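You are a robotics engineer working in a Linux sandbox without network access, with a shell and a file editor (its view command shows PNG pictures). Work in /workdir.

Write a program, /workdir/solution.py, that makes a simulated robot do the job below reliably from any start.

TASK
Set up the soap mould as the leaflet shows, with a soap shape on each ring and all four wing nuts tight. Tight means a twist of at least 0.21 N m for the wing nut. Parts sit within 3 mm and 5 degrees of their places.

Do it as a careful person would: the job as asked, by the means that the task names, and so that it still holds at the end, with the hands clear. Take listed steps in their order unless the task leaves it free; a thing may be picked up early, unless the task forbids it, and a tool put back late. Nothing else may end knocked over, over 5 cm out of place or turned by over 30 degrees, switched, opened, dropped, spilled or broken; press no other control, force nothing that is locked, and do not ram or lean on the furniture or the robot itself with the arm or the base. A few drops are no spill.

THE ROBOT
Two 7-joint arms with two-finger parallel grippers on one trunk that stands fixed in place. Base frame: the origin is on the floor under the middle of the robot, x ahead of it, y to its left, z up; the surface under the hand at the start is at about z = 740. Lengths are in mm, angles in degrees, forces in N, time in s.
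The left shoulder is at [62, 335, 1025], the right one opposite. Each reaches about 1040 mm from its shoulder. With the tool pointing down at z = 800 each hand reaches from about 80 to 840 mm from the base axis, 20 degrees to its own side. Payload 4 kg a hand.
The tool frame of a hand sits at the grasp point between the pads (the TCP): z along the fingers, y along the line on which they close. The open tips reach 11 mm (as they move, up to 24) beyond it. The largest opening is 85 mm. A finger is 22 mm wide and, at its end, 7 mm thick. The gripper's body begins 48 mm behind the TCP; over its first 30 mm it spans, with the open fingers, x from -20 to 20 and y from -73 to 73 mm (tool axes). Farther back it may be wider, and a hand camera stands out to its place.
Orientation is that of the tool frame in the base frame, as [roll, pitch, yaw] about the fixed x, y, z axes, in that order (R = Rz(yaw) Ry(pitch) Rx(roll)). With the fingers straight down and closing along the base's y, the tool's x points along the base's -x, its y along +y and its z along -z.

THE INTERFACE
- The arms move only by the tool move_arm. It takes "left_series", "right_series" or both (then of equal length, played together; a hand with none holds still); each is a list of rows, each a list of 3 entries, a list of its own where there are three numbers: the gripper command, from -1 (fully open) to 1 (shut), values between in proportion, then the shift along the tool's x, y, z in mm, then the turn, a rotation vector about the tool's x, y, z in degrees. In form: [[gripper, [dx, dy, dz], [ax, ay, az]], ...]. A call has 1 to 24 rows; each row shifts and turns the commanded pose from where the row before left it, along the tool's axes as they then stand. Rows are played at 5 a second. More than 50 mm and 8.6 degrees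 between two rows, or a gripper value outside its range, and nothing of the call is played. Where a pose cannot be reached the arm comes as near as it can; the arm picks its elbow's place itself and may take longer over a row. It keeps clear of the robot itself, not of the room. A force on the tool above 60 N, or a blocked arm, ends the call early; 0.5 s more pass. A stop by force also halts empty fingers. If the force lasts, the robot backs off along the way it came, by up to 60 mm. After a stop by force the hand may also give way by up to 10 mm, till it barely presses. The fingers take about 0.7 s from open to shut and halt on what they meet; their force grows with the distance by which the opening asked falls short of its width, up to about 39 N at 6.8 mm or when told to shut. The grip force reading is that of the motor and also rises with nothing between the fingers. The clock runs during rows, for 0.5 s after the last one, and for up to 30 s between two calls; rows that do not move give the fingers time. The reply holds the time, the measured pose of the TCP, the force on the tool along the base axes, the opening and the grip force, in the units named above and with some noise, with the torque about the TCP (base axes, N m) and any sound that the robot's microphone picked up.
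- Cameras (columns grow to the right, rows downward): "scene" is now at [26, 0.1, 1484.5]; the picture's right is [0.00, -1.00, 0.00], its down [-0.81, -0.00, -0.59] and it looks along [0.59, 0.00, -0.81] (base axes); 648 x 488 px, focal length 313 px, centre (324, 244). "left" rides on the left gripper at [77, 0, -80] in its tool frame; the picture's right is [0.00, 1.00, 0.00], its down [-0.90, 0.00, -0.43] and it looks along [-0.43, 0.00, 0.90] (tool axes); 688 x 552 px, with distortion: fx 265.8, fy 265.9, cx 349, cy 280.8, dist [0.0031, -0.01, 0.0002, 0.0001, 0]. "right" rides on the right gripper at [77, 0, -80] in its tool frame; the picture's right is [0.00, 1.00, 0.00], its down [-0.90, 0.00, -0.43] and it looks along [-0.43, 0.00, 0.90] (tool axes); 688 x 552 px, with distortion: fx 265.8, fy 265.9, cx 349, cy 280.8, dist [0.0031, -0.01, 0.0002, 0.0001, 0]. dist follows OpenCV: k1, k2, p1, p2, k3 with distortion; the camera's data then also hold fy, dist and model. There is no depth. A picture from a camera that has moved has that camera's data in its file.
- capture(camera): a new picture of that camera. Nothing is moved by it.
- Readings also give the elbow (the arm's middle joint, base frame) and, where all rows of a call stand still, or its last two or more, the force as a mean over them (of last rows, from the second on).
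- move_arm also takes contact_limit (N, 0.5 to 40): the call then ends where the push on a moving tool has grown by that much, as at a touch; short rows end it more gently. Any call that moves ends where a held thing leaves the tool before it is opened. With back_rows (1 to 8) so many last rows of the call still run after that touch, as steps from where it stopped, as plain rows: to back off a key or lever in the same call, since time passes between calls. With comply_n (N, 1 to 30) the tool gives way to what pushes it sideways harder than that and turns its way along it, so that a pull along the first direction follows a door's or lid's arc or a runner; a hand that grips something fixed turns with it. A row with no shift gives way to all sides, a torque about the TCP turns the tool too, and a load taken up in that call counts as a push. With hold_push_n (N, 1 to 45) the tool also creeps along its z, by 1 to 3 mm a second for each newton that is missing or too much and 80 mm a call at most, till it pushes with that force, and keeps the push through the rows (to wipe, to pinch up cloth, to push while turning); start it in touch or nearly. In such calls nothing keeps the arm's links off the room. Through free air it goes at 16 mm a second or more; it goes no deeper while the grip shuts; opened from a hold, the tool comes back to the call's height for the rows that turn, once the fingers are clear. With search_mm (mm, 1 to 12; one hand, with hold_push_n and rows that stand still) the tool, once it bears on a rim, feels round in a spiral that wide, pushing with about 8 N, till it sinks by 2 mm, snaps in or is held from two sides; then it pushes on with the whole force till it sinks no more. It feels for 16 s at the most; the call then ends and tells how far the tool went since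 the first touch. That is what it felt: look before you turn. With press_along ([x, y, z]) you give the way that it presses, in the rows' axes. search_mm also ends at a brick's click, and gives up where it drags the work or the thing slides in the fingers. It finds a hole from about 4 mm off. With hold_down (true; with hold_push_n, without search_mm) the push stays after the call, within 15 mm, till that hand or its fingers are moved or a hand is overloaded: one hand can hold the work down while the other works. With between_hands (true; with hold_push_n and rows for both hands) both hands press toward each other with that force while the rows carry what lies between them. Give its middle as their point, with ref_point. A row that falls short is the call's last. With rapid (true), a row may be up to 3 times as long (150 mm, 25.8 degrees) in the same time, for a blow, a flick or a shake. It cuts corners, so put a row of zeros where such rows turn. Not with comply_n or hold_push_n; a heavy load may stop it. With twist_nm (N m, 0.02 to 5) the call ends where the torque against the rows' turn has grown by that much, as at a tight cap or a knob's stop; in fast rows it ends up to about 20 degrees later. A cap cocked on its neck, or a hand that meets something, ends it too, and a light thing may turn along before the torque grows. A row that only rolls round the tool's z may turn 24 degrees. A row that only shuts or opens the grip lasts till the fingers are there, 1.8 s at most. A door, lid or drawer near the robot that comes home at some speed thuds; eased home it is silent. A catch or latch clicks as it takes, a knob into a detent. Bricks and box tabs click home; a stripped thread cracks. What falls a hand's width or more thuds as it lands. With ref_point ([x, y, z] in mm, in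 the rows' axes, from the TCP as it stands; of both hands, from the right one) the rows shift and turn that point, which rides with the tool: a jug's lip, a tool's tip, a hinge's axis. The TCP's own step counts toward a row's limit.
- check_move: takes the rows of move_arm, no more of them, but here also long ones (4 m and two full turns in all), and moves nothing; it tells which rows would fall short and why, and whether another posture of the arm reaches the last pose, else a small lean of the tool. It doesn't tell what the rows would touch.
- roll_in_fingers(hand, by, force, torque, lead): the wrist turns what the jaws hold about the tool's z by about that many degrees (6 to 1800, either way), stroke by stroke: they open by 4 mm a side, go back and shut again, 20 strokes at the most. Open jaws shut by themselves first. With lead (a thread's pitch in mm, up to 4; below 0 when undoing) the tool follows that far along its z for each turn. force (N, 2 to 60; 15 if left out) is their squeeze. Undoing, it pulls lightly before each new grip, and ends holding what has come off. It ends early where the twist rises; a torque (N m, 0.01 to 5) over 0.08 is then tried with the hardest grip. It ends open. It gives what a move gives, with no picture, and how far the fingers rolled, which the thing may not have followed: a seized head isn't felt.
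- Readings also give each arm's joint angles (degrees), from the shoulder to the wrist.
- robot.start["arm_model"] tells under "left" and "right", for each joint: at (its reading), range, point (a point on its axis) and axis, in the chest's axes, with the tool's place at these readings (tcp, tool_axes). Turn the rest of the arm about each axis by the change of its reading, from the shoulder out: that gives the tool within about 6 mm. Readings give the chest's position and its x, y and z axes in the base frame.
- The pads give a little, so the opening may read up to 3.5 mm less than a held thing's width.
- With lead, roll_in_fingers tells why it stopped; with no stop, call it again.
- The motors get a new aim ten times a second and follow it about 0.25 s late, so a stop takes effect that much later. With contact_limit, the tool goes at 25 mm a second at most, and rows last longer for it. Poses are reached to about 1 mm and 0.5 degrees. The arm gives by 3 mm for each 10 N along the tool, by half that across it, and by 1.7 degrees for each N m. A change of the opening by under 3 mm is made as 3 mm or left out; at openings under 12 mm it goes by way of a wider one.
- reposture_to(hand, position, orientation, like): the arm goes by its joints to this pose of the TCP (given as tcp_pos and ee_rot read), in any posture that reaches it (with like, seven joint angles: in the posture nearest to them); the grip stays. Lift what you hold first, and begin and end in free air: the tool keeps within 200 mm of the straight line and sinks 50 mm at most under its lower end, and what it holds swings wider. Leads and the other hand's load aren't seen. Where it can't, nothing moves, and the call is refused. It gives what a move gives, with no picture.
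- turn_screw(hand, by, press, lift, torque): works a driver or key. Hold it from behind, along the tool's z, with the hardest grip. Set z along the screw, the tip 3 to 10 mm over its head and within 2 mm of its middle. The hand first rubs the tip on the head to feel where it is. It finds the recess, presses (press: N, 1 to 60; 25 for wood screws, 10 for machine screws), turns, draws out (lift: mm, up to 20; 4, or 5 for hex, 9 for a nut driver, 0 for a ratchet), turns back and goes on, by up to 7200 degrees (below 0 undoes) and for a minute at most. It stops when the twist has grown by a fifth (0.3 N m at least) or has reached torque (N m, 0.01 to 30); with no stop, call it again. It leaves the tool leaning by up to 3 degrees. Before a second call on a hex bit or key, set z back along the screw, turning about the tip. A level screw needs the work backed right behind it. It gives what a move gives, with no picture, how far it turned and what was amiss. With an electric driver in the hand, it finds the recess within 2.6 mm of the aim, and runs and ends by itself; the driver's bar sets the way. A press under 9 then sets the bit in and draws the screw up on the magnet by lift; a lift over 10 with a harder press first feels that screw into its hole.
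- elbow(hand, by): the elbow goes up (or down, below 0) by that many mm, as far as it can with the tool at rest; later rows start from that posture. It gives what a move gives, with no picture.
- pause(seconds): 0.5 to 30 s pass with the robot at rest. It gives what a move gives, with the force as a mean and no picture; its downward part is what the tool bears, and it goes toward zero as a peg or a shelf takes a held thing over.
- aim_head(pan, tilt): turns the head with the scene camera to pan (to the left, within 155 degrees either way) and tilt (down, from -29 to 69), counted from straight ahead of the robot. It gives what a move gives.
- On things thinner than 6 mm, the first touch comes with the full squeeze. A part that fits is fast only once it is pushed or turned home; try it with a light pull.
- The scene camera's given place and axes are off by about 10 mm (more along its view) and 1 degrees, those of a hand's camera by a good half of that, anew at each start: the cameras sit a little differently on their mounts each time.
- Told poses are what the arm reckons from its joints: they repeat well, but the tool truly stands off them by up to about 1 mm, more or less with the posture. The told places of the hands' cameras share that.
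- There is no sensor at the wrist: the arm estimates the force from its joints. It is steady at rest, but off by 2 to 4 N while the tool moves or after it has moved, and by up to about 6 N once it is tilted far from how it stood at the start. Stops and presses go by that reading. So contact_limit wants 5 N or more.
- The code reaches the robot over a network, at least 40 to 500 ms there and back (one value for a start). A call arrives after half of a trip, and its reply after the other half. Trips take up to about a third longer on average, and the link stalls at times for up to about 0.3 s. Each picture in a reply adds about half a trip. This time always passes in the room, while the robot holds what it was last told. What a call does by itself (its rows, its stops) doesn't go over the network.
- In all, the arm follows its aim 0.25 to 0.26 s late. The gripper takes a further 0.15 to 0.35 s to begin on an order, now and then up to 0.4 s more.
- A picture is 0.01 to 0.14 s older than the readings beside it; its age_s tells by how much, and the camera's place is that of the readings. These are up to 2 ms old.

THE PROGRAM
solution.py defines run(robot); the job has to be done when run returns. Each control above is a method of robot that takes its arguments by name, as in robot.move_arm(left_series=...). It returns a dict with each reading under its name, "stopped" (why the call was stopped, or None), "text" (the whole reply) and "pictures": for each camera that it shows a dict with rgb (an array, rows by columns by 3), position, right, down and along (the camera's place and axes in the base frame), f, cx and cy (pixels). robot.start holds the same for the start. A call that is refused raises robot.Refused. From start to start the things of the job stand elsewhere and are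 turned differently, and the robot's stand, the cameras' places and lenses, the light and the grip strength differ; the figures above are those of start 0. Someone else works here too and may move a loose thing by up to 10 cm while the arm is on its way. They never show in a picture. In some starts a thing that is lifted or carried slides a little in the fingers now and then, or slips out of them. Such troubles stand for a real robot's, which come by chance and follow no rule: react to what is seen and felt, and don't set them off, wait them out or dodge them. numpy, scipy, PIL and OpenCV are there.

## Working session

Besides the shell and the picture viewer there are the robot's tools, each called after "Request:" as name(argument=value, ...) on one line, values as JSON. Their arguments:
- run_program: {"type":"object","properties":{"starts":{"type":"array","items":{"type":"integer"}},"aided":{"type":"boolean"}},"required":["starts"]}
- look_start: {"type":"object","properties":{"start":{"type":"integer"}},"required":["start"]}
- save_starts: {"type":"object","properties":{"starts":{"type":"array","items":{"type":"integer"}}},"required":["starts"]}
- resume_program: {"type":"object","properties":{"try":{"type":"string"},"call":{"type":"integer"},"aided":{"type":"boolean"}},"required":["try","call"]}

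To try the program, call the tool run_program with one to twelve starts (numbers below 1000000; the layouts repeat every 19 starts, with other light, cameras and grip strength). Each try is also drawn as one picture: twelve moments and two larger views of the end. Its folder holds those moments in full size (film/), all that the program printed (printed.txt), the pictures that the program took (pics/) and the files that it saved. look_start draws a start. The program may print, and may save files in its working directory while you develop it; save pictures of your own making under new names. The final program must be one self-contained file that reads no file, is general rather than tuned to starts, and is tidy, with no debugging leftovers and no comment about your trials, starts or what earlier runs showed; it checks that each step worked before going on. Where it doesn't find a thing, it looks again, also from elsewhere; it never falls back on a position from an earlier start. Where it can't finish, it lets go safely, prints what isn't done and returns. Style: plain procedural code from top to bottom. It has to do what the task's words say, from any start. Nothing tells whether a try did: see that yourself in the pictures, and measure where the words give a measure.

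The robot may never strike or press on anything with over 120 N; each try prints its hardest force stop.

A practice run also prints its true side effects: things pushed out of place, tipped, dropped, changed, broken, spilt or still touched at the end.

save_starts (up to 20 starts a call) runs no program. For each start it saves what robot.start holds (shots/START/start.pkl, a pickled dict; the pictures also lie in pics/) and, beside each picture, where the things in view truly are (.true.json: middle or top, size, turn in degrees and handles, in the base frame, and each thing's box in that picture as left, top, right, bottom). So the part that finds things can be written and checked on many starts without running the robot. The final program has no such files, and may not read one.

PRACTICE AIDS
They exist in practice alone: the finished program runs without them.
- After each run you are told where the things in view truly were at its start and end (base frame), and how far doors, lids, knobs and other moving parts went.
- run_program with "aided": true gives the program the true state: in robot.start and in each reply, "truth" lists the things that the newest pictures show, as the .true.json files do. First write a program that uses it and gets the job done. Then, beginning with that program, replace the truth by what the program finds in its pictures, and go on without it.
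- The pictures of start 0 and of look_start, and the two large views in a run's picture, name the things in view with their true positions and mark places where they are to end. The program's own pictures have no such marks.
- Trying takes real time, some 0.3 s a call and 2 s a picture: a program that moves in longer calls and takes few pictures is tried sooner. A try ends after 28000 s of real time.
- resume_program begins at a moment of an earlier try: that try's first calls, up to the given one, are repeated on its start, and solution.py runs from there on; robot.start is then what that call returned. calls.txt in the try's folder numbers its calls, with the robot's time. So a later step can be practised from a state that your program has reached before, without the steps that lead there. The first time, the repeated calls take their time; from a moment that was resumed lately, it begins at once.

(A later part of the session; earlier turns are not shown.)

```bash
cd /workdir && sed -n 560,1000p solution.py
```

```text
# ---------------------------------------------------------------- seeing

# Hue, its tolerance, the saturation that counts in full and the least brightness, against the table's.
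COLOURS = {'pine': (-60, 16, 0.22, -0.25), 'brown': (-33, 15, 0.2, -0.75), 'blue': (135, 30, 0.18, -0.6),
           'red': (4, 16, 0.45, -0.7), 'yellow': (-80, 14, 0.5, -0.35), 'purple': (50, 20, 0.3, -0.7),
           'brass': (-74, 20, 0.3, -1.6)}


def camera_pose(picture):
    pose = frame(picture['position'])
    pose[:3, :3] = Rotation.from_matrix(np.array([picture[k] for k in ('right', 'down', 'along')]).T).as_matrix()
    return pose


def look(robot, hand):
    arm = arms[hand]
    note(robot.pause(seconds=0.5))
    picture = robot.capture(camera=hand)['pictures'][hand]
    rgb = picture['rgb'].astype(np.float32)
    view = dict(hand=hand, tool=arm['tool'], pose=arm['tool'] @ arm['mount'], width=arm['width'],
                focal=np.array([picture['f'], picture['fy']]), centre=np.array([picture['cx'], picture['cy']]),
                dist=picture['dist'], rgb=rgb, light=cv2.GaussianBlur((rgb / 255) ** 2.2, (0, 0), 0.7))
    view['clear'] = clear_of_hand(view)
    return view


def look_from_head(robot):
    picture = robot.capture(camera='scene')['pictures']['scene']
    return dict(pose=camera_pose(picture), focal=np.full(2, picture['f']), dist=np.zeros(5),
                centre=np.array([picture['cx'], picture['cy']]), rgb=picture['rgb'].astype(np.float32))


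def project(view, points):
    local = apply(inverse(view['pose']), points)
    depth = np.maximum(local[..., 2], 1.0)
    x, y = local[..., 0] / depth, local[..., 1] / depth
    r2 = np.minimum(x * x + y * y, 3.5)
    k1, k2, p1, p2, k3 = view['dist']
    scale = 1 + r2 * (k1 + r2 * (k2 + r2 * k3))
    return np.stack([x * scale + 2 * p1 * x * y + p2 * (r2 + 2 * x * x),
                     y * scale + p1 * (r2 + 2 * y * y) + 2 * p2 * x * y], -1) * view['focal'] + view['centre']


def sample(image, pixels, how=cv2.INTER_LINEAR):
    pixels = np.clip(pixels, -1e4, 1e4).astype(np.float32)
    return cv2.remap(image, pixels[..., 0], pixels[..., 1], how)


def blank(mask, view, pose, boxes, margin):
    """Strikes boxes from a mask of the picture."""
    for box in boxes:
        points = apply(pose, corners(box))
        if apply(inverse(view['pose']), points)[:, 2].min() > 5:
            ends = np.linspace(points[:, None], points[None], 4).reshape(-1, 3)
            hull = cv2.convexHull(np.clip(project(view, ends), -3000, 3000).round().astype(np.int32))
            cv2.fillConvexPoly(mask, hull, 0)
            cv2.polylines(mask, [hull], True, 0, 2 * margin + 1)


def clear_of_hand(view):
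    mask = np.zeros(view['rgb'].shape[:2], np.uint8)
    mask[4:-4, 4:-4] = 1
    blank(mask, view, view['tool'], hand_boxes(view['width']), 2 if arms[view['hand']]['calibrated'] else 20)
    other = arms[OTHER[view['hand']]]
    blank(mask, view, other['tool'], np.vstack([hand_boxes(other['width']), WRIST_BOXES]), 2)
    return mask


def tones(view):
    """Redness, blueness and brightness of each pixel, as logarithms against the table's."""
    if 'tones' not in view:
        log = np.log(cv2.GaussianBlur(view['rgb'], (0, 0), 0.8) + 6)
        values = np.dstack([log[..., 0] - log[..., 1], log[..., 2] - log[..., 1], log.max(2)])
        lit = values[(view['clear'] > 0) & (values[..., 2] > 4.4) & (values[..., 2] < 5.54)][::7]
        arm = arms[view['hand']]
        if 'table' not in arm:
            cool = lit[:, 1] - lit[:, 0]
            arm['table'] = np.median(lit[cool > np.percentile(cool, 85) - 0.08], 0)
        like = lit[np.linalg.norm(lit[:, :2] - arm['table'][:2], axis=1) < 0.05]
        view['tones'] = values - (np.median(like, 0) if len(like) > 1500 else arm['table'])
    return view['tones']


def likeness(view, colour, shade=0.0):
    """How much each pixel looks like this colour, from 0 to 1. shade: how much darker it may be."""
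    red, blue, bright = np.moveaxis(tones(view), 2, 0)
    saturation = np.hypot(red, blue)
    if colour == 'white':
        return np.clip(1.6 - saturation / 0.15, 0, 1) * np.clip((bright + 0.3) / 0.7, 0, 1)
    if colour == 'busy':
        return np.maximum(np.clip(saturation / 0.12 - 0.7, 0, 1), np.clip(bright / 0.12 - 1, 0, 1))
    hue, tolerance, full, darkest = COLOURS[colour]
    off = wrap(np.degrees(np.arctan2(blue, red)) - hue) / tolerance
    return (np.exp(-0.5 * off ** 4) * np.clip(2 * saturation / full - 1, 0, 1)
            * np.clip((bright + shade - darkest) / 0.25 + 0.3, 0, 1)).astype(np.float32)


def hidden(points, eye, bodies):
    covered = np.zeros(len(points), bool)
    for body in bodies:
        local, solids = inverse(body['pose']), PARTS[body['kind']]['solids']
        origin = apply(local, eye)
        rays = (apply(local, points) - origin + 1e-9)[:, None]
        low, high = (solids[:, :3] + 0.15 - origin) / rays, (solids[:, 3:] - 0.15 - origin) / rays
        enter, leave = np.minimum(low, high).max(2), np.maximum(low, high).min(2)
        covered |= ((enter < leave) & (enter < 1) & (leave > 0)).any(1)
    return covered


def edge_points(view, body):
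    """Points a few pixels apart along a body's edges, with their directions and weights."""
    model, eye = PARTS[body['kind']], view['pose'][:3, 3]
    edges = [model['edges']]
    for x, y, radius, low, high in model['posts']:
        sight = (x, y) - apply(inverse(body['pose']), eye)[:2]
        across = np.array([-sight[1], sight[0]]) * radius / max(np.linalg.norm(sight), 1)
        edges += [[*side, low, *side, high, 0.7] for side in ((x, y) + across, (x, y) - across)]
    edges = np.vstack(edges)
    starts, spans = apply(body['pose'], edges[:, :3]), (edges[:, 3:6] - edges[:, :3]) @ body['pose'][:3, :3].T
    sights = starts + spans / 2 - eye
    pixels = np.linalg.norm(np.cross(spans, sights), axis=1) * view['focal'][0] / (sights ** 2).sum(1)
    counts = np.clip(pixels / 3, 1, 120).astype(int)
    index = np.repeat(np.arange(len(edges)), counts)
    shares = np.concatenate([(np.arange(n) + 0.5) / n for n in counts])
    weights = edges[:, 6] * np.minimum(pixels / 3, 1)
    directions = spans / np.linalg.norm(spans, axis=1)[:, None]
    return starts[index] + spans[index] * shares[:, None], directions[index], weights[index]


def trace(view, bodies, blockers, reach):
    """How strongly the picture changes across the bodies' visible edges, up to reach pixels to each side."""
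    points, directions, weights = map(np.concatenate, zip(*[edge_points(view, body) for body in bodies]))
    pixels = project(view, points)
    seen = sample(view['clear'], pixels[None], cv2.INTER_NEAREST)[0] > 0
    near = [body for body in blockers if apart(body['pose'], bodies[0]['pose']) < 330]
    seen[seen] = ~hidden(points[seen], view['pose'][:3, 3], bodies + near)
    if seen.sum() < 8:
        return None
    points, directions, weights, pixels = points[seen], directions[seen], weights[seen], pixels[seen]
    along = project(view, points + 0.2 * directions) - pixels
    along /= np.linalg.norm(along, axis=1)[:, None] + 1e-9
    normal = np.c_[-along[:, 1], along[:, 0]]
    gain = np.stack([((project(view, points + 0.1 * axis) - pixels) * normal).sum(1) * 10 for axis in np.eye(3)], 1)
    offsets = np.arange(-np.ceil(reach) - 1.5, np.ceil(reach) + 1.6, 0.5)
    lines = pixels[:, None] + normal[:, None] * offsets[:, None]
    profile = sum(sample(view['light'], lines + side * along[:, None], cv2.INTER_CUBIC) for side in (-1, 0, 1)) / 3
    rise = profile[:, 3:] - profile[:, :-3]
    change = np.linalg.norm(rise, axis=2)
    level = np.maximum(profile[:, 3:] + profile[:, :-3], 0).mean(2) / 2 + 0.01
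    strength = np.clip(change / level ** 0.6 / 0.16 - 0.15, 0, 1)
    strength *= sample(view['clear'], (lines[:, 3:] + lines[:, :-3]) / 2, cv2.INTER_NEAREST)
    lever, across = points - bodies[0]['pose'][:3, 3], bodies[0]['pose'][:3, 1]
    return dict(offsets=(offsets[3:] + offsets[:-3]) / 2, change=change, strength=strength, weights=weights,
                jacobian=np.c_[gain, np.cross(lever, gain)], sense=np.sign(rise.sum(2)),
                widening=gain @ across * np.sign(lever @ across))


def nearest_edges(traced, reach):
    """For each point the offset of the likeliest edge in the picture, its strength and its brighter side."""
    change, offsets = traced['change'], traced['offsets']
    peaks = (change[:, 1:-1] > change[:, :-2]) & (change[:, 1:-1] >= change[:, 2:])
    score = peaks * traced['strength'][:, 1:-1] * np.exp(-0.5 * (offsets[1:-1] / (0.6 * reach)) ** 2)
    rows, best = np.arange(len(change)), score.argmax(1) + 1
    before, peak, after = (change[rows, best + k] for k in (-1, 0, 1))
    fine = np.clip(0.25 * (before - after) / np.minimum(before - 2 * peak + after, -1e-9), -0.5, 0.5)
    return offsets[best] + fine, traced['strength'][rows, best] * (score.max(1) > 0), traced['sense'][rows, best]


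def move_bodies(bodies, twist):
    change = twisted(bodies[0]['pose'], twist) @ inverse(bodies[0]['pose'])
    for body in bodies:
        body['pose'] = change @ body['pose']


def sweep(views, bodies, blockers, shift, turn, plane=np.eye(4)):
    """Moves the bodies in the x-y plane of this frame, by up to a shift and a turn about the
    first one's origin, to where most of their edges show."""
    model = PARTS[bodies[0]['kind']]
    top = apply(bodies[0]['pose'], (0, 0, model['height']))
    scale = views[0]['focal'][0] / max(min(np.linalg.norm(view['pose'][:3, 3] - top) for view in views) / 1.2, 70)
    size = size_of(bodies[0]['kind'])
    swing = np.radians(turn) * size
    step = max(1.2 / scale, shift / 10, swing / 8)
    shifts, swings = (np.arange(-round(limit / step), round(limit / step) + 1) * step for limit in (shift, swing))
    grid = np.stack(np.meshgrid(shifts, shifts, swings), -1).reshape(-1, 3)
    twists = np.c_[grid[:, :2] @ plane[:3, :2].T, np.outer(grid[:, 2] / size, plane[:3, 2])]
    score = np.zeros(len(grid))
    for view in views:
        traced = trace(view, bodies, blockers, min(60, (1.4 * shift + swing) * scale))
        if traced:
            change, offsets = traced['change'], traced['offsets']
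            crests = traced['strength'] * (change >= cv2.dilate(change, np.ones((1, 3), np.uint8)))
            spread = 2 * int(step * scale) + 1
            crests = cv2.blur(cv2.dilate(crests, np.ones((1, spread), np.uint8)), (spread, 1))
            rows = np.arange(0, len(crests), 1 + len(crests) // 400)
            columns = ((twists @ traced['jacobian'][rows].T - offsets[0]) * 2).round().astype(int)
            hits = crests[rows, np.clip(columns, 0, len(offsets) - 1)]
            score += hits @ traced['weights'][rows] * len(crests) / len(rows)
    far = (grid ** 2).sum(1) / (2 * shift ** 2 + swing ** 2)
    move_bodies(bodies, twists[np.argmax(score * (1 - 0.1 * far))])


def fit(views, bodies, blockers, slack, reaches=(5, 3, 2, 1.5), axes=np.eye(4)):
    """Moves the bodies as one onto their edges in the pictures. slack: how far they may be off along and
    about each of the axes. Returns the share of their visible edges that the pictures bear out."""
    start, support, both = bodies[0]['pose'], 0.0, np.kron(np.eye(2), axes[:3, :3])
    stiffness = both @ np.diag(1 / (np.r_[slack[:3], np.radians(slack[3:])] + 1e-4) ** 2) @ both.T
    for reach in reaches:
        traces = [t for t in (trace(view, bodies, blockers, reach) for view in views) if t]
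        if not traces:
            return 0.0
        offsets, strengths, senses = zip(*[nearest_edges(t, reach) for t in traces])
        offsets, strengths = np.concatenate(offsets), np.concatenate(strengths)
        jacobian, weights = (np.concatenate([t[key] for t in traces]) for key in ('jacobian', 'weights'))
        # Two more unknowns for each picture: how far bright areas spread, and how wide the light makes a body look.
        jacobian = np.c_[jacobian, block_diag(*senses).T, block_diag(*[t['widening'] for t in traces]).T]
        prior = block_diag(stiffness, np.eye(2 * len(traces)) / 0.2 ** 2)
        so_far = np.r_[twist_between(start, bodies[0]['pose']), np.zeros(2 * len(traces))]
        twist = 0 * so_far
        for width in (0.6 * reach, 0.4 * reach, 0.25 * reach, 0.25 * reach):
            trust = 4 * weights * strengths / (1 + ((offsets - jacobian @ twist) / width) ** 2) ** 2
            twist = np.linalg.solve(jacobian.T @ (jacobian * trust[:, None]) + prior,
                                    jacobian.T @ (trust * offsets) - prior @ so_far)
        move_bodies(bodies, twist[:6])
        agrees = (np.abs(offsets - jacobian @ twist) < 0.8) * np.minimum(2 * strengths, 1)
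        support = agrees @ weights / (weights.sum() + 3)
    return support


ON_TABLE = (10, 10, 0, 0, 0, 10)
ON_MOULD = (5, 5, 0.3, 0.02, 0.02, 3)


def plan_view(views, colour, known, centre, span, height, step):
    """The pictures' likeness to a colour on a level plane, with known things struck out."""
    xs, ys = (centre[k] + np.arange(-span[k], span[k] + step / 2, step) for k in (0, 1))
    grid = np.dstack([*np.meshgrid(xs, ys), np.full((len(ys), len(xs)), height)])
    total, weights = 0, 1e-9
    for view in views:
        mask = view['clear'].copy()
        for body in without_rack(known):
            blank(mask, view, body['pose'], PARTS[body['kind']]['bulk'], 2)
        pixels, sights = project(view, grid), view['pose'][:3, 3] - grid
        ranges = np.linalg.norm(sights, axis=2)
        weight = sample(mask, pixels, cv2.INTER_NEAREST) * (sights[..., 2] / ranges) ** 6 * (300 / ranges) ** 2
        total, weights = total + weight * sample(likeness(view, colour), pixels), weights + weight
    return (total / weights).astype(np.float32), xs, ys


def stencil(kind, yaw, step):
    """A filter for the part's top against a band around it."""
    outline, band = outline_at(kind, frame(yaw=yaw)) / step, int(8 / step)
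    half = np.abs(outline).max(0).astype(int) + band + 2
    inside = np.zeros(2 * half[::-1] + 1, np.uint8)
    cv2.fillPoly(inside, [((outline + half) * 16).round().astype(np.int32)], 1, shift=4)
    around = cv2.dilate(inside, cv2.getStructuringElement(cv2.MORPH_ELLIPSE, (2 * band + 1,) * 2)) - inside
    return (inside / inside.sum() - around / around.sum()).astype(np.float32)


def sightings(kind, views, known, centre, span, count):
    """The likeliest places of a part by its colour and outline, best first, with their scores."""
    model, size = PARTS[kind], size_of(kind)
    step = 1.5 if size < 30 or max(span) < 200 else 2.5
    scene, xs, ys = plan_view(views, model['colour'], known, centre, np.add(span, size), TABLE + model['height'], step)
    yaws = np.arange(0, model['period'], 12) if size < 30 else np.arange(0, 180, 2.5)
    best, best_yaw = np.full(scene.shape, -1.0, np.float32), np.zeros(scene.shape)
    for yaw in yaws:
        score = cv2.filter2D(scene, -1, stencil(kind, yaw, step), borderType=cv2.BORDER_CONSTANT)
        best_yaw[score > best] = yaw
        best = np.maximum(best, score)
    best *= np.outer(np.abs(ys - centre[1]) <= span[1], np.abs(xs - centre[0]) <= span[0])
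    found = []
    for _ in range(count):
        row, column = np.unravel_index(best.argmax(), best.shape)
        pose = frame((xs[column], ys[row], TABLE), best_yaw[row, column])
        found.append((float(best[row, column]), pose))
        taken = rectangle(*(np.abs(model['top']).max(0) + 12))
        outline = (apply(pose, np.c_[taken, np.zeros(4)])[:, :2] - (xs[0], ys[0])) / step
        cv2.fillPoly(best, [outline.round().astype(np.int32)], 0)
    return found


def groove_contrast(views, body):
    """How much more a wall's top is broken on its grooved side than on the other."""
    half_width = PARTS[body['kind']]['top'][:, 1].max()
    middles = (0,) if body['kind'] == 'end wall' else (-97, -31, 31, 97)
    total = 0.0
    for view, middle in product(views, middles):
        strips = np.dstack([*np.meshgrid(middle + np.arange(-16.0, 17), np.array([1, -1]) * (half_width - 2.5)),
                            np.full((2, 33), 40)])
        pixels = project(view, apply(body['pose'], strips))
        if sample(view['clear'], pixels, cv2.INTER_NEAREST).all():
            colours = np.log(sample(view['rgb'], pixels) + 6)
            plain = np.linspace(colours[:, :5].mean(1), colours[:, -5:].mean(1), 33, axis=1)
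            breaks = cv2.blur(np.linalg.norm(colours - plain, axis=2), (3, 1))[:, 10:-10].max(1)
            total += (breaks[0] - breaks[1]) * np.linalg.norm(pixels[0, 0] - pixels[0, -1]) / 33
    return total


def best_fit(kind, poses, views, known, reaches):
    bodies = [thing(kind, pose) for pose in poses]
    return max(((fit(views, [body], known, ON_TABLE, reaches), body) for body in bodies), key=lambda result: result[0])


def measure(kind, pose, views, known, shift=10, rises=(0,)):
    """The part that fits best near this pose, whichever way round and at one of these rises; and how well."""
    model, small, starts = PARTS[kind], is_small(kind), []
    views = sorted(views, key=lambda view: apart(view['pose'], pose))[:3]
    for rise, turn in product(rises, range(0, model['period'], 36) if small else (0,)):
        body = thing(kind, frame(raised(pose, rise)[:3, 3], yaw_of(pose) + turn))
        sweep(views, [body], known, shift, 20 if small else 3)
        starts.append(body['pose'])
    support, body = best_fit(kind, starts, views, known, (5, 3, 2, 1.5))
    if not small and kind != 'base':
        slid = [body['pose'] @ frame((along, 0, 0)) for along in range(-21, 22, 3)]
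        body = best_fit(kind, slid, views, known, (3, 1.5))[1]
        if kind.endswith('wall') and groove_contrast(views, body) < 0:
            body['pose'] = body['pose'] @ frame(yaw=180)
        support = fit(views, [body], known, ON_TABLE, (3, 2, 1.5))
    turn = wrap(yaw_of(body['pose']) - yaw_of(pose), model['period'])
    body['pose'] = frame(body['pose'][:3, 3], yaw_of(pose) + turn)
    return support, body


# ---------------------------------------------------------------- seeing a part that has fallen

ANYHOW = (8, 8, 8, 12, 12, 12)
CHANCE = np.random.default_rng(0)


def evidence(view, colour, known):
    """How much each pixel speaks for or against an unknown thing of this colour."""
    like, unexplained = likeness(view, colour, 0.5), np.ones_like(view['clear'])
    for body in known:
        for box in PARTS[body['kind']]['solids']:
            rest = np.ones_like(unexplained)
            blank(rest, view, body['pose'], [box], 1)
            covered = view['clear'] > rest
            if covered.any() and like[covered].mean() > 0.4:
                unexplained &= rest
    return ((like * (0.4 + 0.6 * unexplained) - 0.3) * view['clear']).astype(np.float32)


def shown(views, points):
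    """The evidence at these points, taken over all pictures; none under the table."""
    seen = np.mean([sample(view['evidence'], project(view, points)) for view in views], 0)
    return np.where(points[..., 2] > TABLE - 4, seen, -0.5)


def probes(kind):
    """Points inside a part and points just outside it, counted from its middle."""
    rim = CHANCE.choice(frame_points(kind), 96) - (0, 0, PARTS[kind]['height'] / 2)
    shrunk = CHANCE.uniform(0.4, 0.95, (64, 1)) ** (1 if is_small(kind) else 0.1, 1, 1)
    return rim[:64] * shrunk, rim[64:] + 3 * np.sign(rim[64:])


def blobs(kind, views, centre, span):
    """Poses of a part's middle in which it fills what shows its colour; distinct ones, the best first."""
    inside, outside = probes(kind)

    def score(spots, turns):
        within, around = (spots[:, None] + points @ turns.transpose(0, 2, 1) for points in (inside, outside))
        return shown(views, within).mean(1) - 0.5 * np.maximum(shown(views, around), -0.3).mean(1)

    spots = CHANCE.uniform((*np.subtract(centre, span), TABLE), (*np.add(centre, span), TABLE + 100), (600, 600, 3))
    odds = np.maximum(shown(views, spots), 0.001).astype(float).ravel() ** 2
    spots = CHANCE.choice(spots.reshape(-1, 3), 24000, p=odds / odds.sum())
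    angles = CHANCE.uniform(-1, 1, (24000, 3)) * (180, 90 if is_small(kind) else 30, 180)
    turns = Rotation.from_euler('xyz', angles, degrees=True).as_matrix()
    scores = score(spots, turns)
    best = np.argsort(-scores)[:600]
    spots, turns, scores = spots[best], turns[best], scores[best]
    strides = (0.6, 0.6, 0.6, 0, 0, 0) if is_small(kind) else (4, 0.6, 0.6, 0, 0.01, 0.01)
    for step in np.geomspace(8, 0.5, 120):
        change = CHANCE.normal(0, step, (600, 6)) * strides
        new_spots = spots + np.einsum('nij,nj->ni', turns, change[:, :3])
        new_turns = turns @ Rotation.from_rotvec(change[:, 3:]).as_matrix()
        new_scores = score(new_spots, new_turns)
        better = new_scores > scores
        spots[better], turns[better], scores[better] = new_spots[better], new_turns[better], new_scores[better]
    kept = []
    for index in np.argsort(-scores):
        near = np.linalg.norm(spots[kept] - spots[index], axis=1) < 25
        parallel = np.abs(np.einsum('nij,ij->nj', turns[kept], turns[index])).min(1) > 0.985
        if scores[index] > scores.max() / 2 and not (near & parallel).any():
            kept.append(index)
    return [rigid(spots[index], turns[index]) for index in kept]


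def sunk_into(body, known):
    """The share of the part that would lie within the table or known things."""
    points = apply(body['pose'], frame_points(body['kind']))
    within = points[:, 2] < TABLE - 3
    for other in without_rack(known):
        local, solids = apply(inverse(other['pose']), points)[:, None], PARTS[other['kind']]['solids']
        within |= ((local > solids[:, :3] - 1) & (local < solids[:, 3:] + (1, 1, -3))).all(2).any(1)
    return within.mean()


def righted(body):
    """The same part, counted as standing if it does, and else as the least way round from how it was last seen."""
    kind, poses = body['kind'], [body['pose']]
    if kind in SAME_UPSIDE_DOWN:
        poses.append(body['pose'] @ frame((0, 0, PARTS[kind]['height']), pitch=180))
    pose = min(poses, key=tilt_of)
    if tilt_of(pose) < 6:
        return thing(kind, frame(pose[:3, 3], yaw_of(pose)))
    if tilt_of(pose) > 45:
        pose = max(poses, key=lambda pose: pose[:3, 0] @ last_seen.get(kind, pose)[:3, 0])
    return thing(kind, pose)


def find_fallen(kind, views, known, centre, span):
    """The part that fits best in this stretch of the table, however it lies, with how well it fits; none or one."""
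    known = without_rack(known)
    views = [dict(view, evidence=evidence(view, PARTS[kind]['colour'], known)) for view in views]
    middle, inside = frame((0, 0, PARTS[kind]['height'] / 2)), probes(kind)[0]

    def ranked(poses, reaches):
        results = []
        for pose in poses:
            body = thing(kind, pose @ inverse(middle))
            support = fit(views, [body], known, ANYHOW, reaches)
            coloured = np.clip(shown(views, apply(body['pose'] @ middle, inside)[None]).mean() / 0.5 + 0.6, 0, 1)
            results.append((support * coloured * (1 - sunk_into(body, known)), body))
        return sorted(results, key=lambda result: -result[0])

    count, slides = (400, (0,)) if is_small(kind) else (80, (-16, 0, 16))
    results = ranked(blobs(kind, views, centre, span)[:count], (6, 4, 3, 1.5))
    for _ in range(2):
        results = ranked([body['pose'] @ middle @ rigid((slide, 0, 0), np.diag(signs)) for _, body in results[:2]
                          for signs in ((1, 1, 1), (-1, -1, 1), (1, -1, -1), (-1, 1, -1)) for slide in slides],
                         (6, 4, 2, 1.5))
    return [(support, righted(body)) for support, body in results[:1]]


# ---------------------------------------------------------------- getting to know the table

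KIT = {'long wall': 2, 'clamp bar': 2, 'long divider': 1, 'end wall': 2, 'cross divider': 2,
       'heart': 2, 'flower': 2, 'star': 2, 'wing nut': 4}
```

```bash
cd /workdir && sed -n 1000,1500p solution.py
```

```text
       'heart': 2, 'flower': 2, 'star': 2, 'wing nut': 4}
WHOLE_TABLE = ((530, 0), (370, 720))
PLAN, PLAN_SCALE = np.array([101.4, 45.2]), 0.324    # where on the leaflet its plan is, and how large
# Two rounds of looks over the table for each hand: the camera's x and y, its azimuth and its lean.
TOURS = {'left': ([(400, 580, 90, 5), (450, 330, 90, 5), (380, 130, 90, 0)],
                  [(600, 560, 60, 5), (600, 300, 0, 0), (330, 330, 140, 5)]),
         'right': ([(380, -230, 90, -15), (450, -200, 90, 5), (450, 20, 90, 5)],
                   [(600, -250, 60, -10), (600, -60, 0, 0), (350, -200, 140, 5)])}
CAMERA = np.array([77.0, 0, -80])


def wake(robot):
    start = robot.start
    chest = frame(start['chest position'])
    chest[:3, :3] = np.array(start['chest axes']).T
    things.clear()
    last_seen.clear()
    for hand in HANDS:
        model = start['arm_model'][hand]
        arms[hand] = dict(model=model, chest=chest, shoulder=apply(chest, model['point'][1]), grip=-1.0,
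                          calibrated=False, parked=True, load=None)
    note(start)
    room['wall'] = min(arms['right']['shoulder'][1] - 105, start['right_elbow'][1] - 65)
    for hand in HANDS:
        arms[hand]['mount'] = inverse(arms[hand]['tool']) @ camera_pose(start['pictures'][hand])
    for hand in HANDS[::-1]:
        straighten(robot, hand, rest_pose(hand))


def with_camera_at(position, azimuth, lean=0.0):
    pose = tool_frame(STILL, azimuth, lean)
    return shifted(pose, position - apply(pose, CAMERA))


def look_from(robot, hand, position, azimuth=90.0, lean=5.0):
    """A picture with the camera at this position, or as near to it as the arm easily gets."""
    pose = with_camera_at(position, azimuth, lean)
    for _ in range(15):
        if posture(hand, pose)[1] > 5:
            break
        pull = np.array([450 - pose[0, 3], SIDE[hand] * 200 - pose[1, 3], 0])
        pose = shifted(pose, 20 * pull / max(np.linalg.norm(pull), 20))
    travel(robot, hand, pose)
    return look(robot, hand)


def look_over_table(robot, hand, tour):
    return [look_from(robot, hand, (x, y, TABLE + 370), azimuth, lean) for x, y, azimuth, lean in TOURS[hand][tour]]


def look_around(robot, centre):
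    hand = 'left' if centre[1] > 0 else 'right'
    spots = [np.clip(centre + (aside, 30), (350, -230), (670, 600)) for aside in (50, -50)]
    return [look_from(robot, hand, (*spot, TABLE + 350)) for spot in spots]


def look_from_all_sides(robot, centre):
    hand, spot = 'left' if centre[1] > 0 else 'right', (*centre, TABLE)
    views = []
    for azimuth in bearing(hand, tool_frame(spot, 0)) + np.array([130, 45, -45, -130]):
        position = np.clip(apply(frame(spot, azimuth), (130, 0, 320)), (280, -270, 0), (720, 650, 2000))
        views.append(look_from(robot, hand, position, azimuth, 0))
    return views


def find_leaflet(robot):
    """The place at which a leaning sheet is brightest against what lies around it."""
    for pan, tilt in ((0, 48), (12, 42), (-12, 42)):
        note(robot.aim_head(pan=pan, tilt=tilt))
        view = look_from_head(robot)
        bright = np.log(cv2.GaussianBlur(view['rgb'].min(2), (0, 0), 1.0) + 6)
        rims = [rectangle(210 + margin, 148.5 + margin) + (0, 148.5) for margin in (-7, 9)]
        rims = on_sheet([np.linspace(rim, np.roll(rim, -1, 0), 14)[1:-1].reshape(-1, 2) for rim in rims])
        best = (0, (800, 0), 0)
        for step, count, turn in ((10, 36, 3), (2, 6, 0.7)):
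            offsets = np.arange(-count, count + 1) * step
            feet = np.stack(np.meshgrid(best[1][0] + offsets, best[1][1] + offsets, TABLE), -1).reshape(-1, 3)
            for yaw in best[2] + turn * np.arange(-10, 11):
                inside, outside = (sample(bright, project(view, feet[:, None] + apply(frame(yaw=yaw), rim)))
                                   for rim in rims)
                scores = (np.clip(inside - outside, -0.3, 0.3) * (outside > 2.5)).mean(1) / 0.3
                best = max(best, (scores.max(), tuple(feet[scores.argmax()]), yaw))
        if best[0] > 0.5:
            return thing('leaflet', frame(*best[1:]))
    raise Trouble('the leaflet is not to be seen')


def measure_leaflet(views, leaflet):
    """Sets right the leaflet's pose, which the head's camera gives only roughly."""
    trials = [thing('leaflet', shifted(leaflet['pose'], shift)) for shift in product((0, 45, -45), (0, 35, -35), [0])]
    for trial in trials:
        sweep(views, [trial], [], 25, 4)
    leaflet.update(max(trials, key=lambda trial: fit(views, [trial], [], ON_TABLE, (12, 8, 5, 3, 2))))


def find_base(views, centre, span):
    for _, pose in sightings('base', views, others(*mould()), centre, span, 3):
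        nearest = min(views, key=lambda view: apart(view['pose'], pose))
        rises = (0,) if arms[nearest['hand']]['calibrated'] else (0, -12, 12)
        for turn in (0, 90):
            support, base = measure('base', pose @ frame(yaw=turn), [nearest], [], 25, rises)
            if support > 0.5:
                return thing('base', raised(base['pose'], TABLE - base['pose'][2, 3]))


def base_from_camera(view, pose):
    """The base's pose in the camera's frame as this picture alone shows it, or None."""
    results = []
    for height in (0, -12, 12):
        body = thing('base', raised(pose, height))
        sweep([view], [body], [], 25, 3)
        results.append((fit([view], [body], [], (10, 10, 10, 3, 3, 3), (12, 8, 8, 5, 3, 2, 1.5)), body))
    support, body = max(results, key=lambda result: result[0])
    return inverse(view['pose']) @ body['pose'] if support > 0.62 else None


def calibrate(robot, hand, base, views):
    """Adds views of the base from all sides, and finds from them how the camera sits on the hand.
    False if they do not agree."""
    arm, middle = arms[hand], apply(base['pose'], (0, 0, FLOOR))
    for turn, aside, height in ((90, 70, 220), (90, -70, 240), (0, 60, 210), (-90, -50, 230)):
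        azimuth = bearing(hand, tool_frame(middle, 0)) + turn
        views.append(look_from(robot, hand, middle + apply(frame(yaw=azimuth), (50, aside, height)), azimuth))
    marks = np.c_[rectangle(130, 100), np.full(4, FLOOR)]
    for least in (2, 3):
        seen = [(view['tool'], base_from_camera(view, base['pose'])) for view in views[-4:]]
        seen = [(tool, apply(pose, marks)) for tool, pose in seen if pose is not None]

        def misfit(x):
            place, mount = apply(frame((x[6], x[7], TABLE), x[8]), marks), twisted(arm['mount'], x[:6])
            errors = [(apply(tool @ mount, points) - place).ravel() for tool, points in seen]
            return np.concatenate(errors + [x[:3] / 50])

        result = least_squares(misfit, np.r_[np.zeros(6), base['pose'][:2, 3], yaw_of(base['pose'])])
        if len(seen) < least or result.fun.std() > 2:
            return False
        base['pose'] = frame((*result.x[6:8], TABLE), result.x[8])
        arm.update(mount=twisted(arm['mount'], result.x[:6]), calibrated=True)
        for view in views:
            view['pose'] = view['tool'] @ arm['mount']
            view['clear'] = clear_of_hand(view)
    return True


def look_and_calibrate(robot, hand):
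    """Views of this hand's half of the table and of the base, with the camera calibrated on them."""
    for tour in (0, 1, 0):
        views = look_over_table(robot, hand, tour)
        seen = None if all_of('base') and tour == 0 else find_base(views, *WHOLE_TABLE)
        if seen:
            things[:] = others(*all_of('base')) + [seen]
        if all_of('base') and calibrate(robot, hand, all_of('base')[0], views):
            return views
    raise Trouble('the %s camera does not show the mould base well enough' % hand)


def missing():
    return [kind for kind, count in KIT.items() if len(all_of(kind)) < count]


def is_in_slot(body):
    """Whether a plate stands as in a slot of the rack. The long divider marks where that is."""
    for rack in all_of('rack'):
        offset = inverse(rack['pose']) @ body['pose']
        return abs(offset[0, 3]) < 15 and abs(offset[1, 3]) < 85 and abs(wrap(yaw_of(offset), 180)) < 8
    return body['kind'] != 'end wall'


def measure_sighting(kind, pose, views):
    """The part that stands here, on the table or in the rack, and how well it fits."""
    support, body = measure(kind, pose, views, things)
    if kind in RACKED:
        racked = measure(kind, raised(pose, RACK), views, things)
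        if racked[0] + (0.3 if is_in_slot(racked[1]) else -0.1) > support:
            support, body = racked
    return support * (1 - sunk_into(body, things)), body


def find_missing(views, centre, span, wanted=None):
    """Adds to what is known the missing parts that show in this stretch of the table: all that
    stand on it, and those of the wanted kind however they lie."""
    for kind in missing():
        count, found = KIT[kind] - len(all_of(kind)), []
        for score, pose in sightings(kind, views, things, centre, span, count + 3):
            if score > 0.12 and sum(support > 0.7 for support, _ in found) < count:
                found.append(measure_sighting(kind, pose, views))
        if kind == wanted and sum(support > 0.85 for support, _ in found) < count:
            found += [(support - 0.03, body) for support, body in find_fallen(kind, views, things, centre, span)]
        for support, body in sorted(found, key=lambda result: -result[0]):
            if support > 0.55 and kind in missing() and all(sunk_into(body, [t]) < 0.1 for t in all_of(kind)):
                things.append(body)
                if kind == 'long divider' and not all_of('rack'):
                    things.append(thing('rack', raised(body['pose'], -RACK)))


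def survey(robot):
    leaflet = find_leaflet(robot)
    things.append(leaflet)
    views = look_and_calibrate(robot, 'left') + look_and_calibrate(robot, 'right')
    measure_leaflet(views, leaflet)
    find_missing(views, *WHOLE_TABLE)
    room['wall'] = min(room['wall'], min(t['pose'][1, 3] for t in things) - 90)
    room['table'] = ConvexHull(np.vstack([outline_at(t['kind'], t['pose']) for t in things])).equations


def find_mould_anew(robot):
    base = all_of('base')[0]
    views = look_around(robot, base['pose'][:2, 3])
    sweep(views, mould(), [], 15, 3)
    if fit(views, mould(), [], ON_TABLE) < 0.55:
        seen = find_base(views, base['pose'][:2, 3], (150, 150))
        if seen:
            turn = wrap(yaw_of(seen['pose']) - yaw_of(base['pose']), 180)
            move_bodies(mould(), np.r_[seen['pose'][:3, 3] - base['pose'][:3, 3], 0, 0, np.radians(turn)])
        if fit(views, mould(), [], ON_TABLE) < 0.5:
            raise Trouble('the mould is not to be found')


def take_stock(robot, kind, centre):
    """Sets right what is known round this spot, then looks all over while a part of this kind is missing."""
    views = look_from_all_sides(robot, centre)
    for body in loose(*KIT):
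        if np.linalg.norm(body['pose'][:2, 3] - centre) < 110 + size_of(body['kind']):
            if has_fallen(body):
                support, seen = fit(views, [body], others(body), ANYHOW), body
            else:
                support, seen = measure(body['kind'], body['pose'], views, others(body))
            if support < 0.6:
                forget(body)
            body['pose'] = seen['pose']
    find_missing(views, centre, (200, 200), kind)
    for tour, hand in product((0, 1), HANDS):
        if kind in missing():
            find_missing(look_over_table(robot, hand, tour), *WHOLE_TABLE, kind)


def read_plan(view, sheet):
    """The places of the soaps in the leaflet's plan, or None."""
    xs, ys = np.arange(-150, 150, 1.5), np.arange(-120, 120, 1.5)
    pixels = project(view, apply(sheet, on_sheet(PLAN + PLAN_SCALE * np.dstack(np.meshgrid(xs, ys)))))
    shapes = []
    for kind in SOAPS:
        scene = sample(likeness(view, PARTS[kind]['colour']) * view['clear'], pixels).astype(np.float32)
        scores = np.array([cv2.filter2D(scene, -1, stencil(kind, yaw, 1.5)) for yaw in (0, 180)])
        for _ in range(2):
            turned, row, column = np.unravel_index(scores.argmax(), scores.shape)
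            if scores.max() < 0.3:
                return None
            shapes.append((kind, xs[column], ys[row], 180 * turned))
            scores[:, np.hypot(*np.meshgrid(xs - xs[column], ys - ys[row])) < 35] = 0
    spots = np.array([shape[1:3] for shape in shapes])
    gaps = np.linalg.norm((spots - spots.mean(0))[:, None] - RINGS, axis=2)
    if gaps.min(0).max() > 20:
        return None
    return [(kind, frame((*RINGS[ring], LINER), yaw)) for (kind, _, _, yaw), ring in zip(shapes, gaps.argmin(1))]


def read_leaflet(robot):
    sheet = all_of('leaflet')[0]['pose']
    spot = frame(apply(sheet, on_sheet(PLAN)), yaw_of(sheet))
    options = [(hand, with_camera_at(apply(spot, (-back, side * 30, 170)), yaw_of(sheet) + side * 90))
               for back in (90, 130) for hand in HANDS for side in (1, -1)]
    for hand, pose in sorted(options, key=lambda option: -min(posture(*option)[1], 25))[:3]:
        travel(robot, hand, pose)
        plan = read_plan(look(robot, hand), sheet)
        if plan:
            return plan
    raise Trouble('the leaflet cannot be read')


# ---------------------------------------------------------------- choosing a grip

# The sides that the camera may be on, how far the fingers may sit toward it, and how high their tips may be.
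GRIPS = {'long wall': ((0, 180), (10,), (4, 12, 22)), 'end wall': ((0, 180), (0,), (10, 14, 22)),
         'long divider': ((0, 180), (0,), (10, 14, 22)), 'cross divider': ((0, 180), (22,), (10, 14, 22)),
         'heart': (range(0, 360, 90), (0,), (4, 9)), 'star': (range(0, 360, 36), (0,), (4, 9)),
         'flower': (range(30, 390, 60), (0,), (4, 9)), 'clamp bar': ((0, 180), (0,), (3,)),
         'wing nut': ((0, 180, 90, 270, 20, 160, 200, 340), (0, 5, -5), (3,))}
LEANS = (0, 12, -12, 24, -20, 34, -30)
SPARE = 9.0         # how much wider than the part the fingers open
HOVER = 90.0
MEETING = (480, 0, TABLE + 240)     # where one hand gives a plate to the other
MEETING_WAY = 120.0                 # how far the hands come and go along their fingers there
MEETING_SPARE = 34.0


def pinch(offset, across, tips, lean):
    """The tool's pose for closing along y on what spans these values, with its tips this high."""
    slant, reach = np.radians(lean), finger_tip(np.ptp(across))
    position = (offset - (reach - 12) * np.sin(slant), (across.max() + across.min()) / 2,
                tips + reach * np.cos(slant) + 11 * abs(np.sin(slant)))
    return tool_frame(position, 0, lean)


def grip_on(kind, turn, offset, tips, lean):
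    """How a standing part is gripped: the tool's pose in its frame, its width between
    the pads, how far that may differ, and how far under its top the tips reach."""
    across = PARTS[kind]['top'] @ frame(yaw=turn)[:2, 1]
    if kind == 'wing nut' and abs(wrap(turn, 180)) < 30:
        across = np.array([-HUB, HUB]) / 2
    return dict(hold=frame(yaw=turn) @ pinch(offset, across, tips, lean), width=np.ptp(across), tolerance=2.5,
                depth=PARTS[kind]['bulk'][:, 5].max() - tips, laid=np.eye(4))


def gaps_to(points, bodies):
    """How far each point keeps from these bodies. Room in height counts double."""
    gaps = np.full(len(points), np.inf)
    for body in bodies:
        local, bulk = apply(inverse(body['pose']), points)[:, None], PARTS[body['kind']]['bulk']
        gaps = np.minimum(gaps, (np.maximum(bulk[:, :3] - local, local - bulk[:, 3:]) * (1, 1, 2)).max(2).min(1))
    return gaps


def clearance(tool, opening, bodies):
    """How far the hand, with its camera and wrist, keeps from these bodies."""
    boxes = np.vstack([hand_boxes(opening), WRIST_BOXES])
    points = apply(tool, np.vstack([
        np.stack(np.meshgrid(*[np.linspace(box[k], box[k + 3], 5) for k in range(3)]), -1).reshape(-1, 3)
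        for box in boxes]))
    return gaps_to(points, [body for body in bodies if apart(body['pose'], tool) < 400]).min()


def beyond_table(points):
    """How far each point is outside the stretch that is known to be table."""
    return (points[..., :2] @ room['table'][:, :2].T + room['table'][:, 2]).max(-1)


def footprint(hand, joints, tool):
    """Points under the forearm and the hand."""
    return np.vstack([np.linspace(elbow(hand, joints), wrist(tool), 6), tool[:3, 3]])[:, :2]


def ease(hand, tool, opening, bodies, other_arm=None):
    """How well this hand can work at this pose; below 0 it cannot."""
    joints, margin = posture(hand, tool)
    margin = min(margin, posture(hand, raised(tool, HOVER + 30))[1]) - 4
    if margin < 0:
        return margin
    other_arm = np.array([REST[OTHER[hand]][:2]]) if other_arm is None else other_arm
    gap = np.linalg.norm(footprint(hand, joints, tool)[:, None] - other_arm, axis=2).min() - 230
    gap = min(gap, clearance(tool, opening, bodies), off_wall(tool),
              elbow(hand, joints)[1] - room['wall'] - ELBOW_ROOM)
    if gap < 0.5:
        return gap - 0.5
    toward_back = 0.15 * max(0, apply(tool, CAMERA)[0] - 800)
    across = 0.06 * max(0, -SIDE[hand] * tool[1, 3] - 60)
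    return max(1, min(margin, 20) + 3 * min(gap, 7) + 10 - toward_back - across)


def grips_for(body, bodies):
    """The grips that reach a standing part where it is, in groups from the plainest on."""
    turns, offsets, heights = GRIPS[body['kind']]
    for offset, lean, tips in product(offsets, LEANS, () if has_fallen(body) else heights):
        group = []
        for hand, turn in product(HANDS, turns):
            grip = grip_on(body['kind'], turn, offset, tips, lean)
            taking = ease(hand, body['pose'] @ grip['hold'], grip['width'] + SPARE, bodies)
            oddness = 1.2 * abs(lean) + 2 * (tips - heights[0] + abs(offset - offsets[0]))
            if taking > 0:
                group.append(dict(grip, hand=hand, taking=taking, merit=4 * (not arms[hand]['parked']) - oddness))
        yield group


def level_grip(body, azimuth, offset, tips, lean):
    """A grip with the fingers closing level on a part that lies anyhow, or None if the pads would miss it.
    laid: its pose over a spot once the hand has turned it as near to standing as it can."""
    stance, outline = frame(middle_of(body), azimuth), frame_points(body['kind'])
    lying = inverse(stance) @ body['pose']
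    points = apply(lying, outline)
    section = points[np.abs(points[:, 0] - offset) < 20]
    if not len(section):
        return None
    tool, width = pinch(offset, section[:, 1], section[:, 2].min() + tips, lean), np.ptp(section[:, 1])
    along, across, deep = apply(inverse(tool), section).T
    touched = across[(np.abs(along) < 10) & (deep < finger_tip(width) - 1.5)]
    if not len(touched) or np.ptp(touched) < 0.85 * width or off_table(stance @ tool, width) < 0:
        return None
    if is_small(body['kind']):
        upright = lean + np.degrees(np.arctan2(lying[0, 2], lying[2, 2])) * (abs(lying[1, 2]) < 0.7)
    else:
        upright = lean - np.degrees(np.arctan2(lying[2, 0], lying[0, 0]))
    upright = wrap(upright - 7, 360 if body['kind'] == 'wing nut' else 180) + 7
    laid = frame(pitch=lean - np.clip(upright, -34, 48)) @ lying
    laid = raised(laid, -apply(laid, outline)[:, 2].min())
    if off_table(raised(laid @ inverse(lying) @ tool, TABLE + 4), width) < 0:
        return None
    return dict(hold=inverse(lying) @ tool, width=width, tolerance=width - 2, laid=laid,
                depth=np.ptp(section[:, 2]) - tips)


def level_grips(body, bodies):
    """The level grips that reach the part, each as deep as it can be, the best first."""
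    small, grips = is_small(body['kind']), []
    axis = body['pose'][:3, 2 if small else 0]
    turns = range(0, 360, 180 if not small else 90 if has_fallen(body) else 15)
    offsets = (0, 4, -4, 8, -8) if small else (0, 25, -25, 45, -45, 70, -70)
    for turn, offset, lean in product(turns, offsets[:1 if len(turns) > 4 else None], LEANS + (-36, 48)):
        for tips in (-6, -2, 0.5, 1.5, 4, 10, 18):
            grip = level_grip(body, np.degrees(np.arctan2(axis[1], axis[0])) + turn, offset, tips, lean)
            if grip and clearance(body['pose'] @ grip['hold'], grip['width'] + SPARE, bodies) > 0.5:
                upright = abs(grip['laid'][2, 2] if small else grip['laid'][0, 0])
                merit = 150 * upright - 0.7 * abs(lean) - 0.1 * abs(offset) - max(tips, 0)
                grips += [dict(grip, hand=hand, taking=taking, merit=merit) for hand in HANDS
                          for taking in [ease(hand, body['pose'] @ grip['hold'], grip['width'] + SPARE, bodies)]
                          if taking > 0]
                break
    return sorted(grips, key=lambda grip: -grip['merit'] - grip['taking'])


def best_grip(groups, goals, bodies):
    """The grip that also suits one of these goals best, or None."""
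    best = None
    for group in groups:
        for grip, goal in product(group, goals):
            setting = ease(grip['hand'], goal @ grip['laid'] @ grip['hold'], grip['width'] + 6, bodies)
            score = grip['merit'] + grip['taking'] + setting + min(grip['taking'], setting)
            if setting > 0 and (not best or score > best['score']):
                best = dict(grip, score=score, goal=goal @ grip['laid'])
        if best and best['score'] > 125:
            break
    return best


def choose_grip(body, goals):
    return best_grip(grips_for(body, others(body)), goals, others(body))


def free_spots(body):
    """Distinct poses on the table with room for this part, the roomiest and nearest first."""
    half = np.abs(PARTS[body['kind']]['top']).max(0)
    rim = np.linspace(rectangle(*half), np.roll(rectangle(*half), -1, 0), 2 + int(half[0] / 12)).reshape(-1, 2)
    places = np.array(list(product(range(280, 780, 15), range(-400, 560, 15), [TABLE])))
    choices = []
    for yaw in range(0, 180, 15):
        points = places[:, None] + apply(frame(yaw=yaw), np.c_[rim, np.zeros(len(rim))])
        gaps = np.where(beyond_table(points).max(1) < 0.25 * half[0], 50.0, 0.0)
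        for other in others(body):
            local, bulk = apply(inverse(other['pose']), points)[..., :2], PARTS[other['kind']]['bulk']
            gaps = np.minimum(gaps, np.maximum(bulk[:, :2].min(0) - local, local - bulk[:, 3:5].max(0)).max(2).min(1))
        merits = gaps - 0.06 * np.hypot(places[:, 0] - 480, places[:, 1])
        choices += [(merit, *place, yaw + turn) for merit, place in zip(merits[gaps > 14], places[gaps > 14])
                    for turn in (0, 180)]
    choices, spots = np.array(sorted(choices, reverse=True)).reshape(-1, 5)[:, 1:], []
    while len(choices) and len(spots) < 60:
        spots.append(frame(choices[0, :3], choices[0, 3]))
        offsets = np.abs(choices - choices[0])
        choices = choices[(offsets[:, :2].max(1) > 70) | (np.abs(wrap(offsets[:, 3])) > 40)]
    return spots


def first_relay(body, grips, spots, goals):
    """The first of these grips that can set the part on a spot from which it gets to its goal, or None.
    Spots that prove to be dead ends are struck from the list."""
    for grip in grips:
        for spot in spots[:]:
            if ease(grip['hand'], spot @ grip['laid'] @ grip['hold'], grip['width'] + SPARE, others(body)) > 30:
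                onward = best_grip(grips_for(dict(body, pose=spot), others(body)), goals, others(body))
                if onward and onward['score'] > 60:
                    return dict(grip, score=grip['merit'] + grip['taking'], goal=spot @ grip['laid'])
                spots[:] = [other for other in spots if other is not spot]


def meeting_for(body, grip):
    """How the other hand can take by its faces a plate that is held by its edges, and where in the air; or None."""
    giver, taker, options = grip['hand'], OTHER[grip['hand']], []
    for turn, offset in product((0, 180), (0, 20, -20)):
        second = grip_on(body['kind'], turn, GRIPS[body['kind']][1][0] + offset, 10, 0)
        gap = clearance(second['hold'], second['width'] + MEETING_SPARE, [thing('hand', grip['hold'])])
        for yaw, roll in product((0, 15, -15, 30, -30, 180, 165, 195, 150, 210), (45, -45)) if gap > 12 else ():
            meeting = frame(MEETING, yaw, roll=roll)
            tools = [(hand, backed(meeting @ hold, way)) for way in (0, MEETING_WAY)
                     for hand, hold in ((giver, grip['hold']), (taker, second['hold']))]
            if all(SIDE[hand] * wrist(tool)[1] > 100 and abs(wrist_turn(hand, tool)) < 135 for hand, tool in tools):
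                margin = min(posture(hand, tool)[1] for hand, tool in tools)
                merit = min(margin, 35) + min(gap, 25) - 0.6 * abs(offset) - 0.2 * abs(wrap(yaw, 180))
                if margin > 10:
                    options.append(dict(second, hand=taker, meeting=meeting, taking=50, merit=merit))
    return max(options, key=lambda option: option['merit'], default=None)


def choose_relay(body, goals):
    """A grip that takes the part to a free spot, standing if that can be; or None. A plate that
    lies on its side is handed over on the way."""
    spots, grips = free_spots(body), sum(grips_for(body, others(body)), [])
    plain = first_relay(body, sorted(grips, key=lambda grip: -grip['merit'] - grip['taking'])[:20], spots, goals)
    if plain:
        return plain
    grips = level_grips(body, others(body))
    for grip in grips[:30] if not is_small(body['kind']) and 55 < tilt_of(body['pose']) < 125 else ():
        second = meeting_for(body, grip)
        second = second and first_relay(body, [second], spots, goals)
        if second:
            return dict(grip, score=grip['taking'], second=second)
    return first_relay(body, grips[:30], spots, goals)


def choose_drag(body):
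    """For a part that leaves the fingers no room: the hand, its pose with the shut tips on the
    part, and the shift that brings the part most into the open."""
    around, yaw, middle = without_rack(others(body)), yaw_of(body['pose']), middle_of(body)
    points, options = apply(body['pose'], frame_points(body['kind'])), []
```

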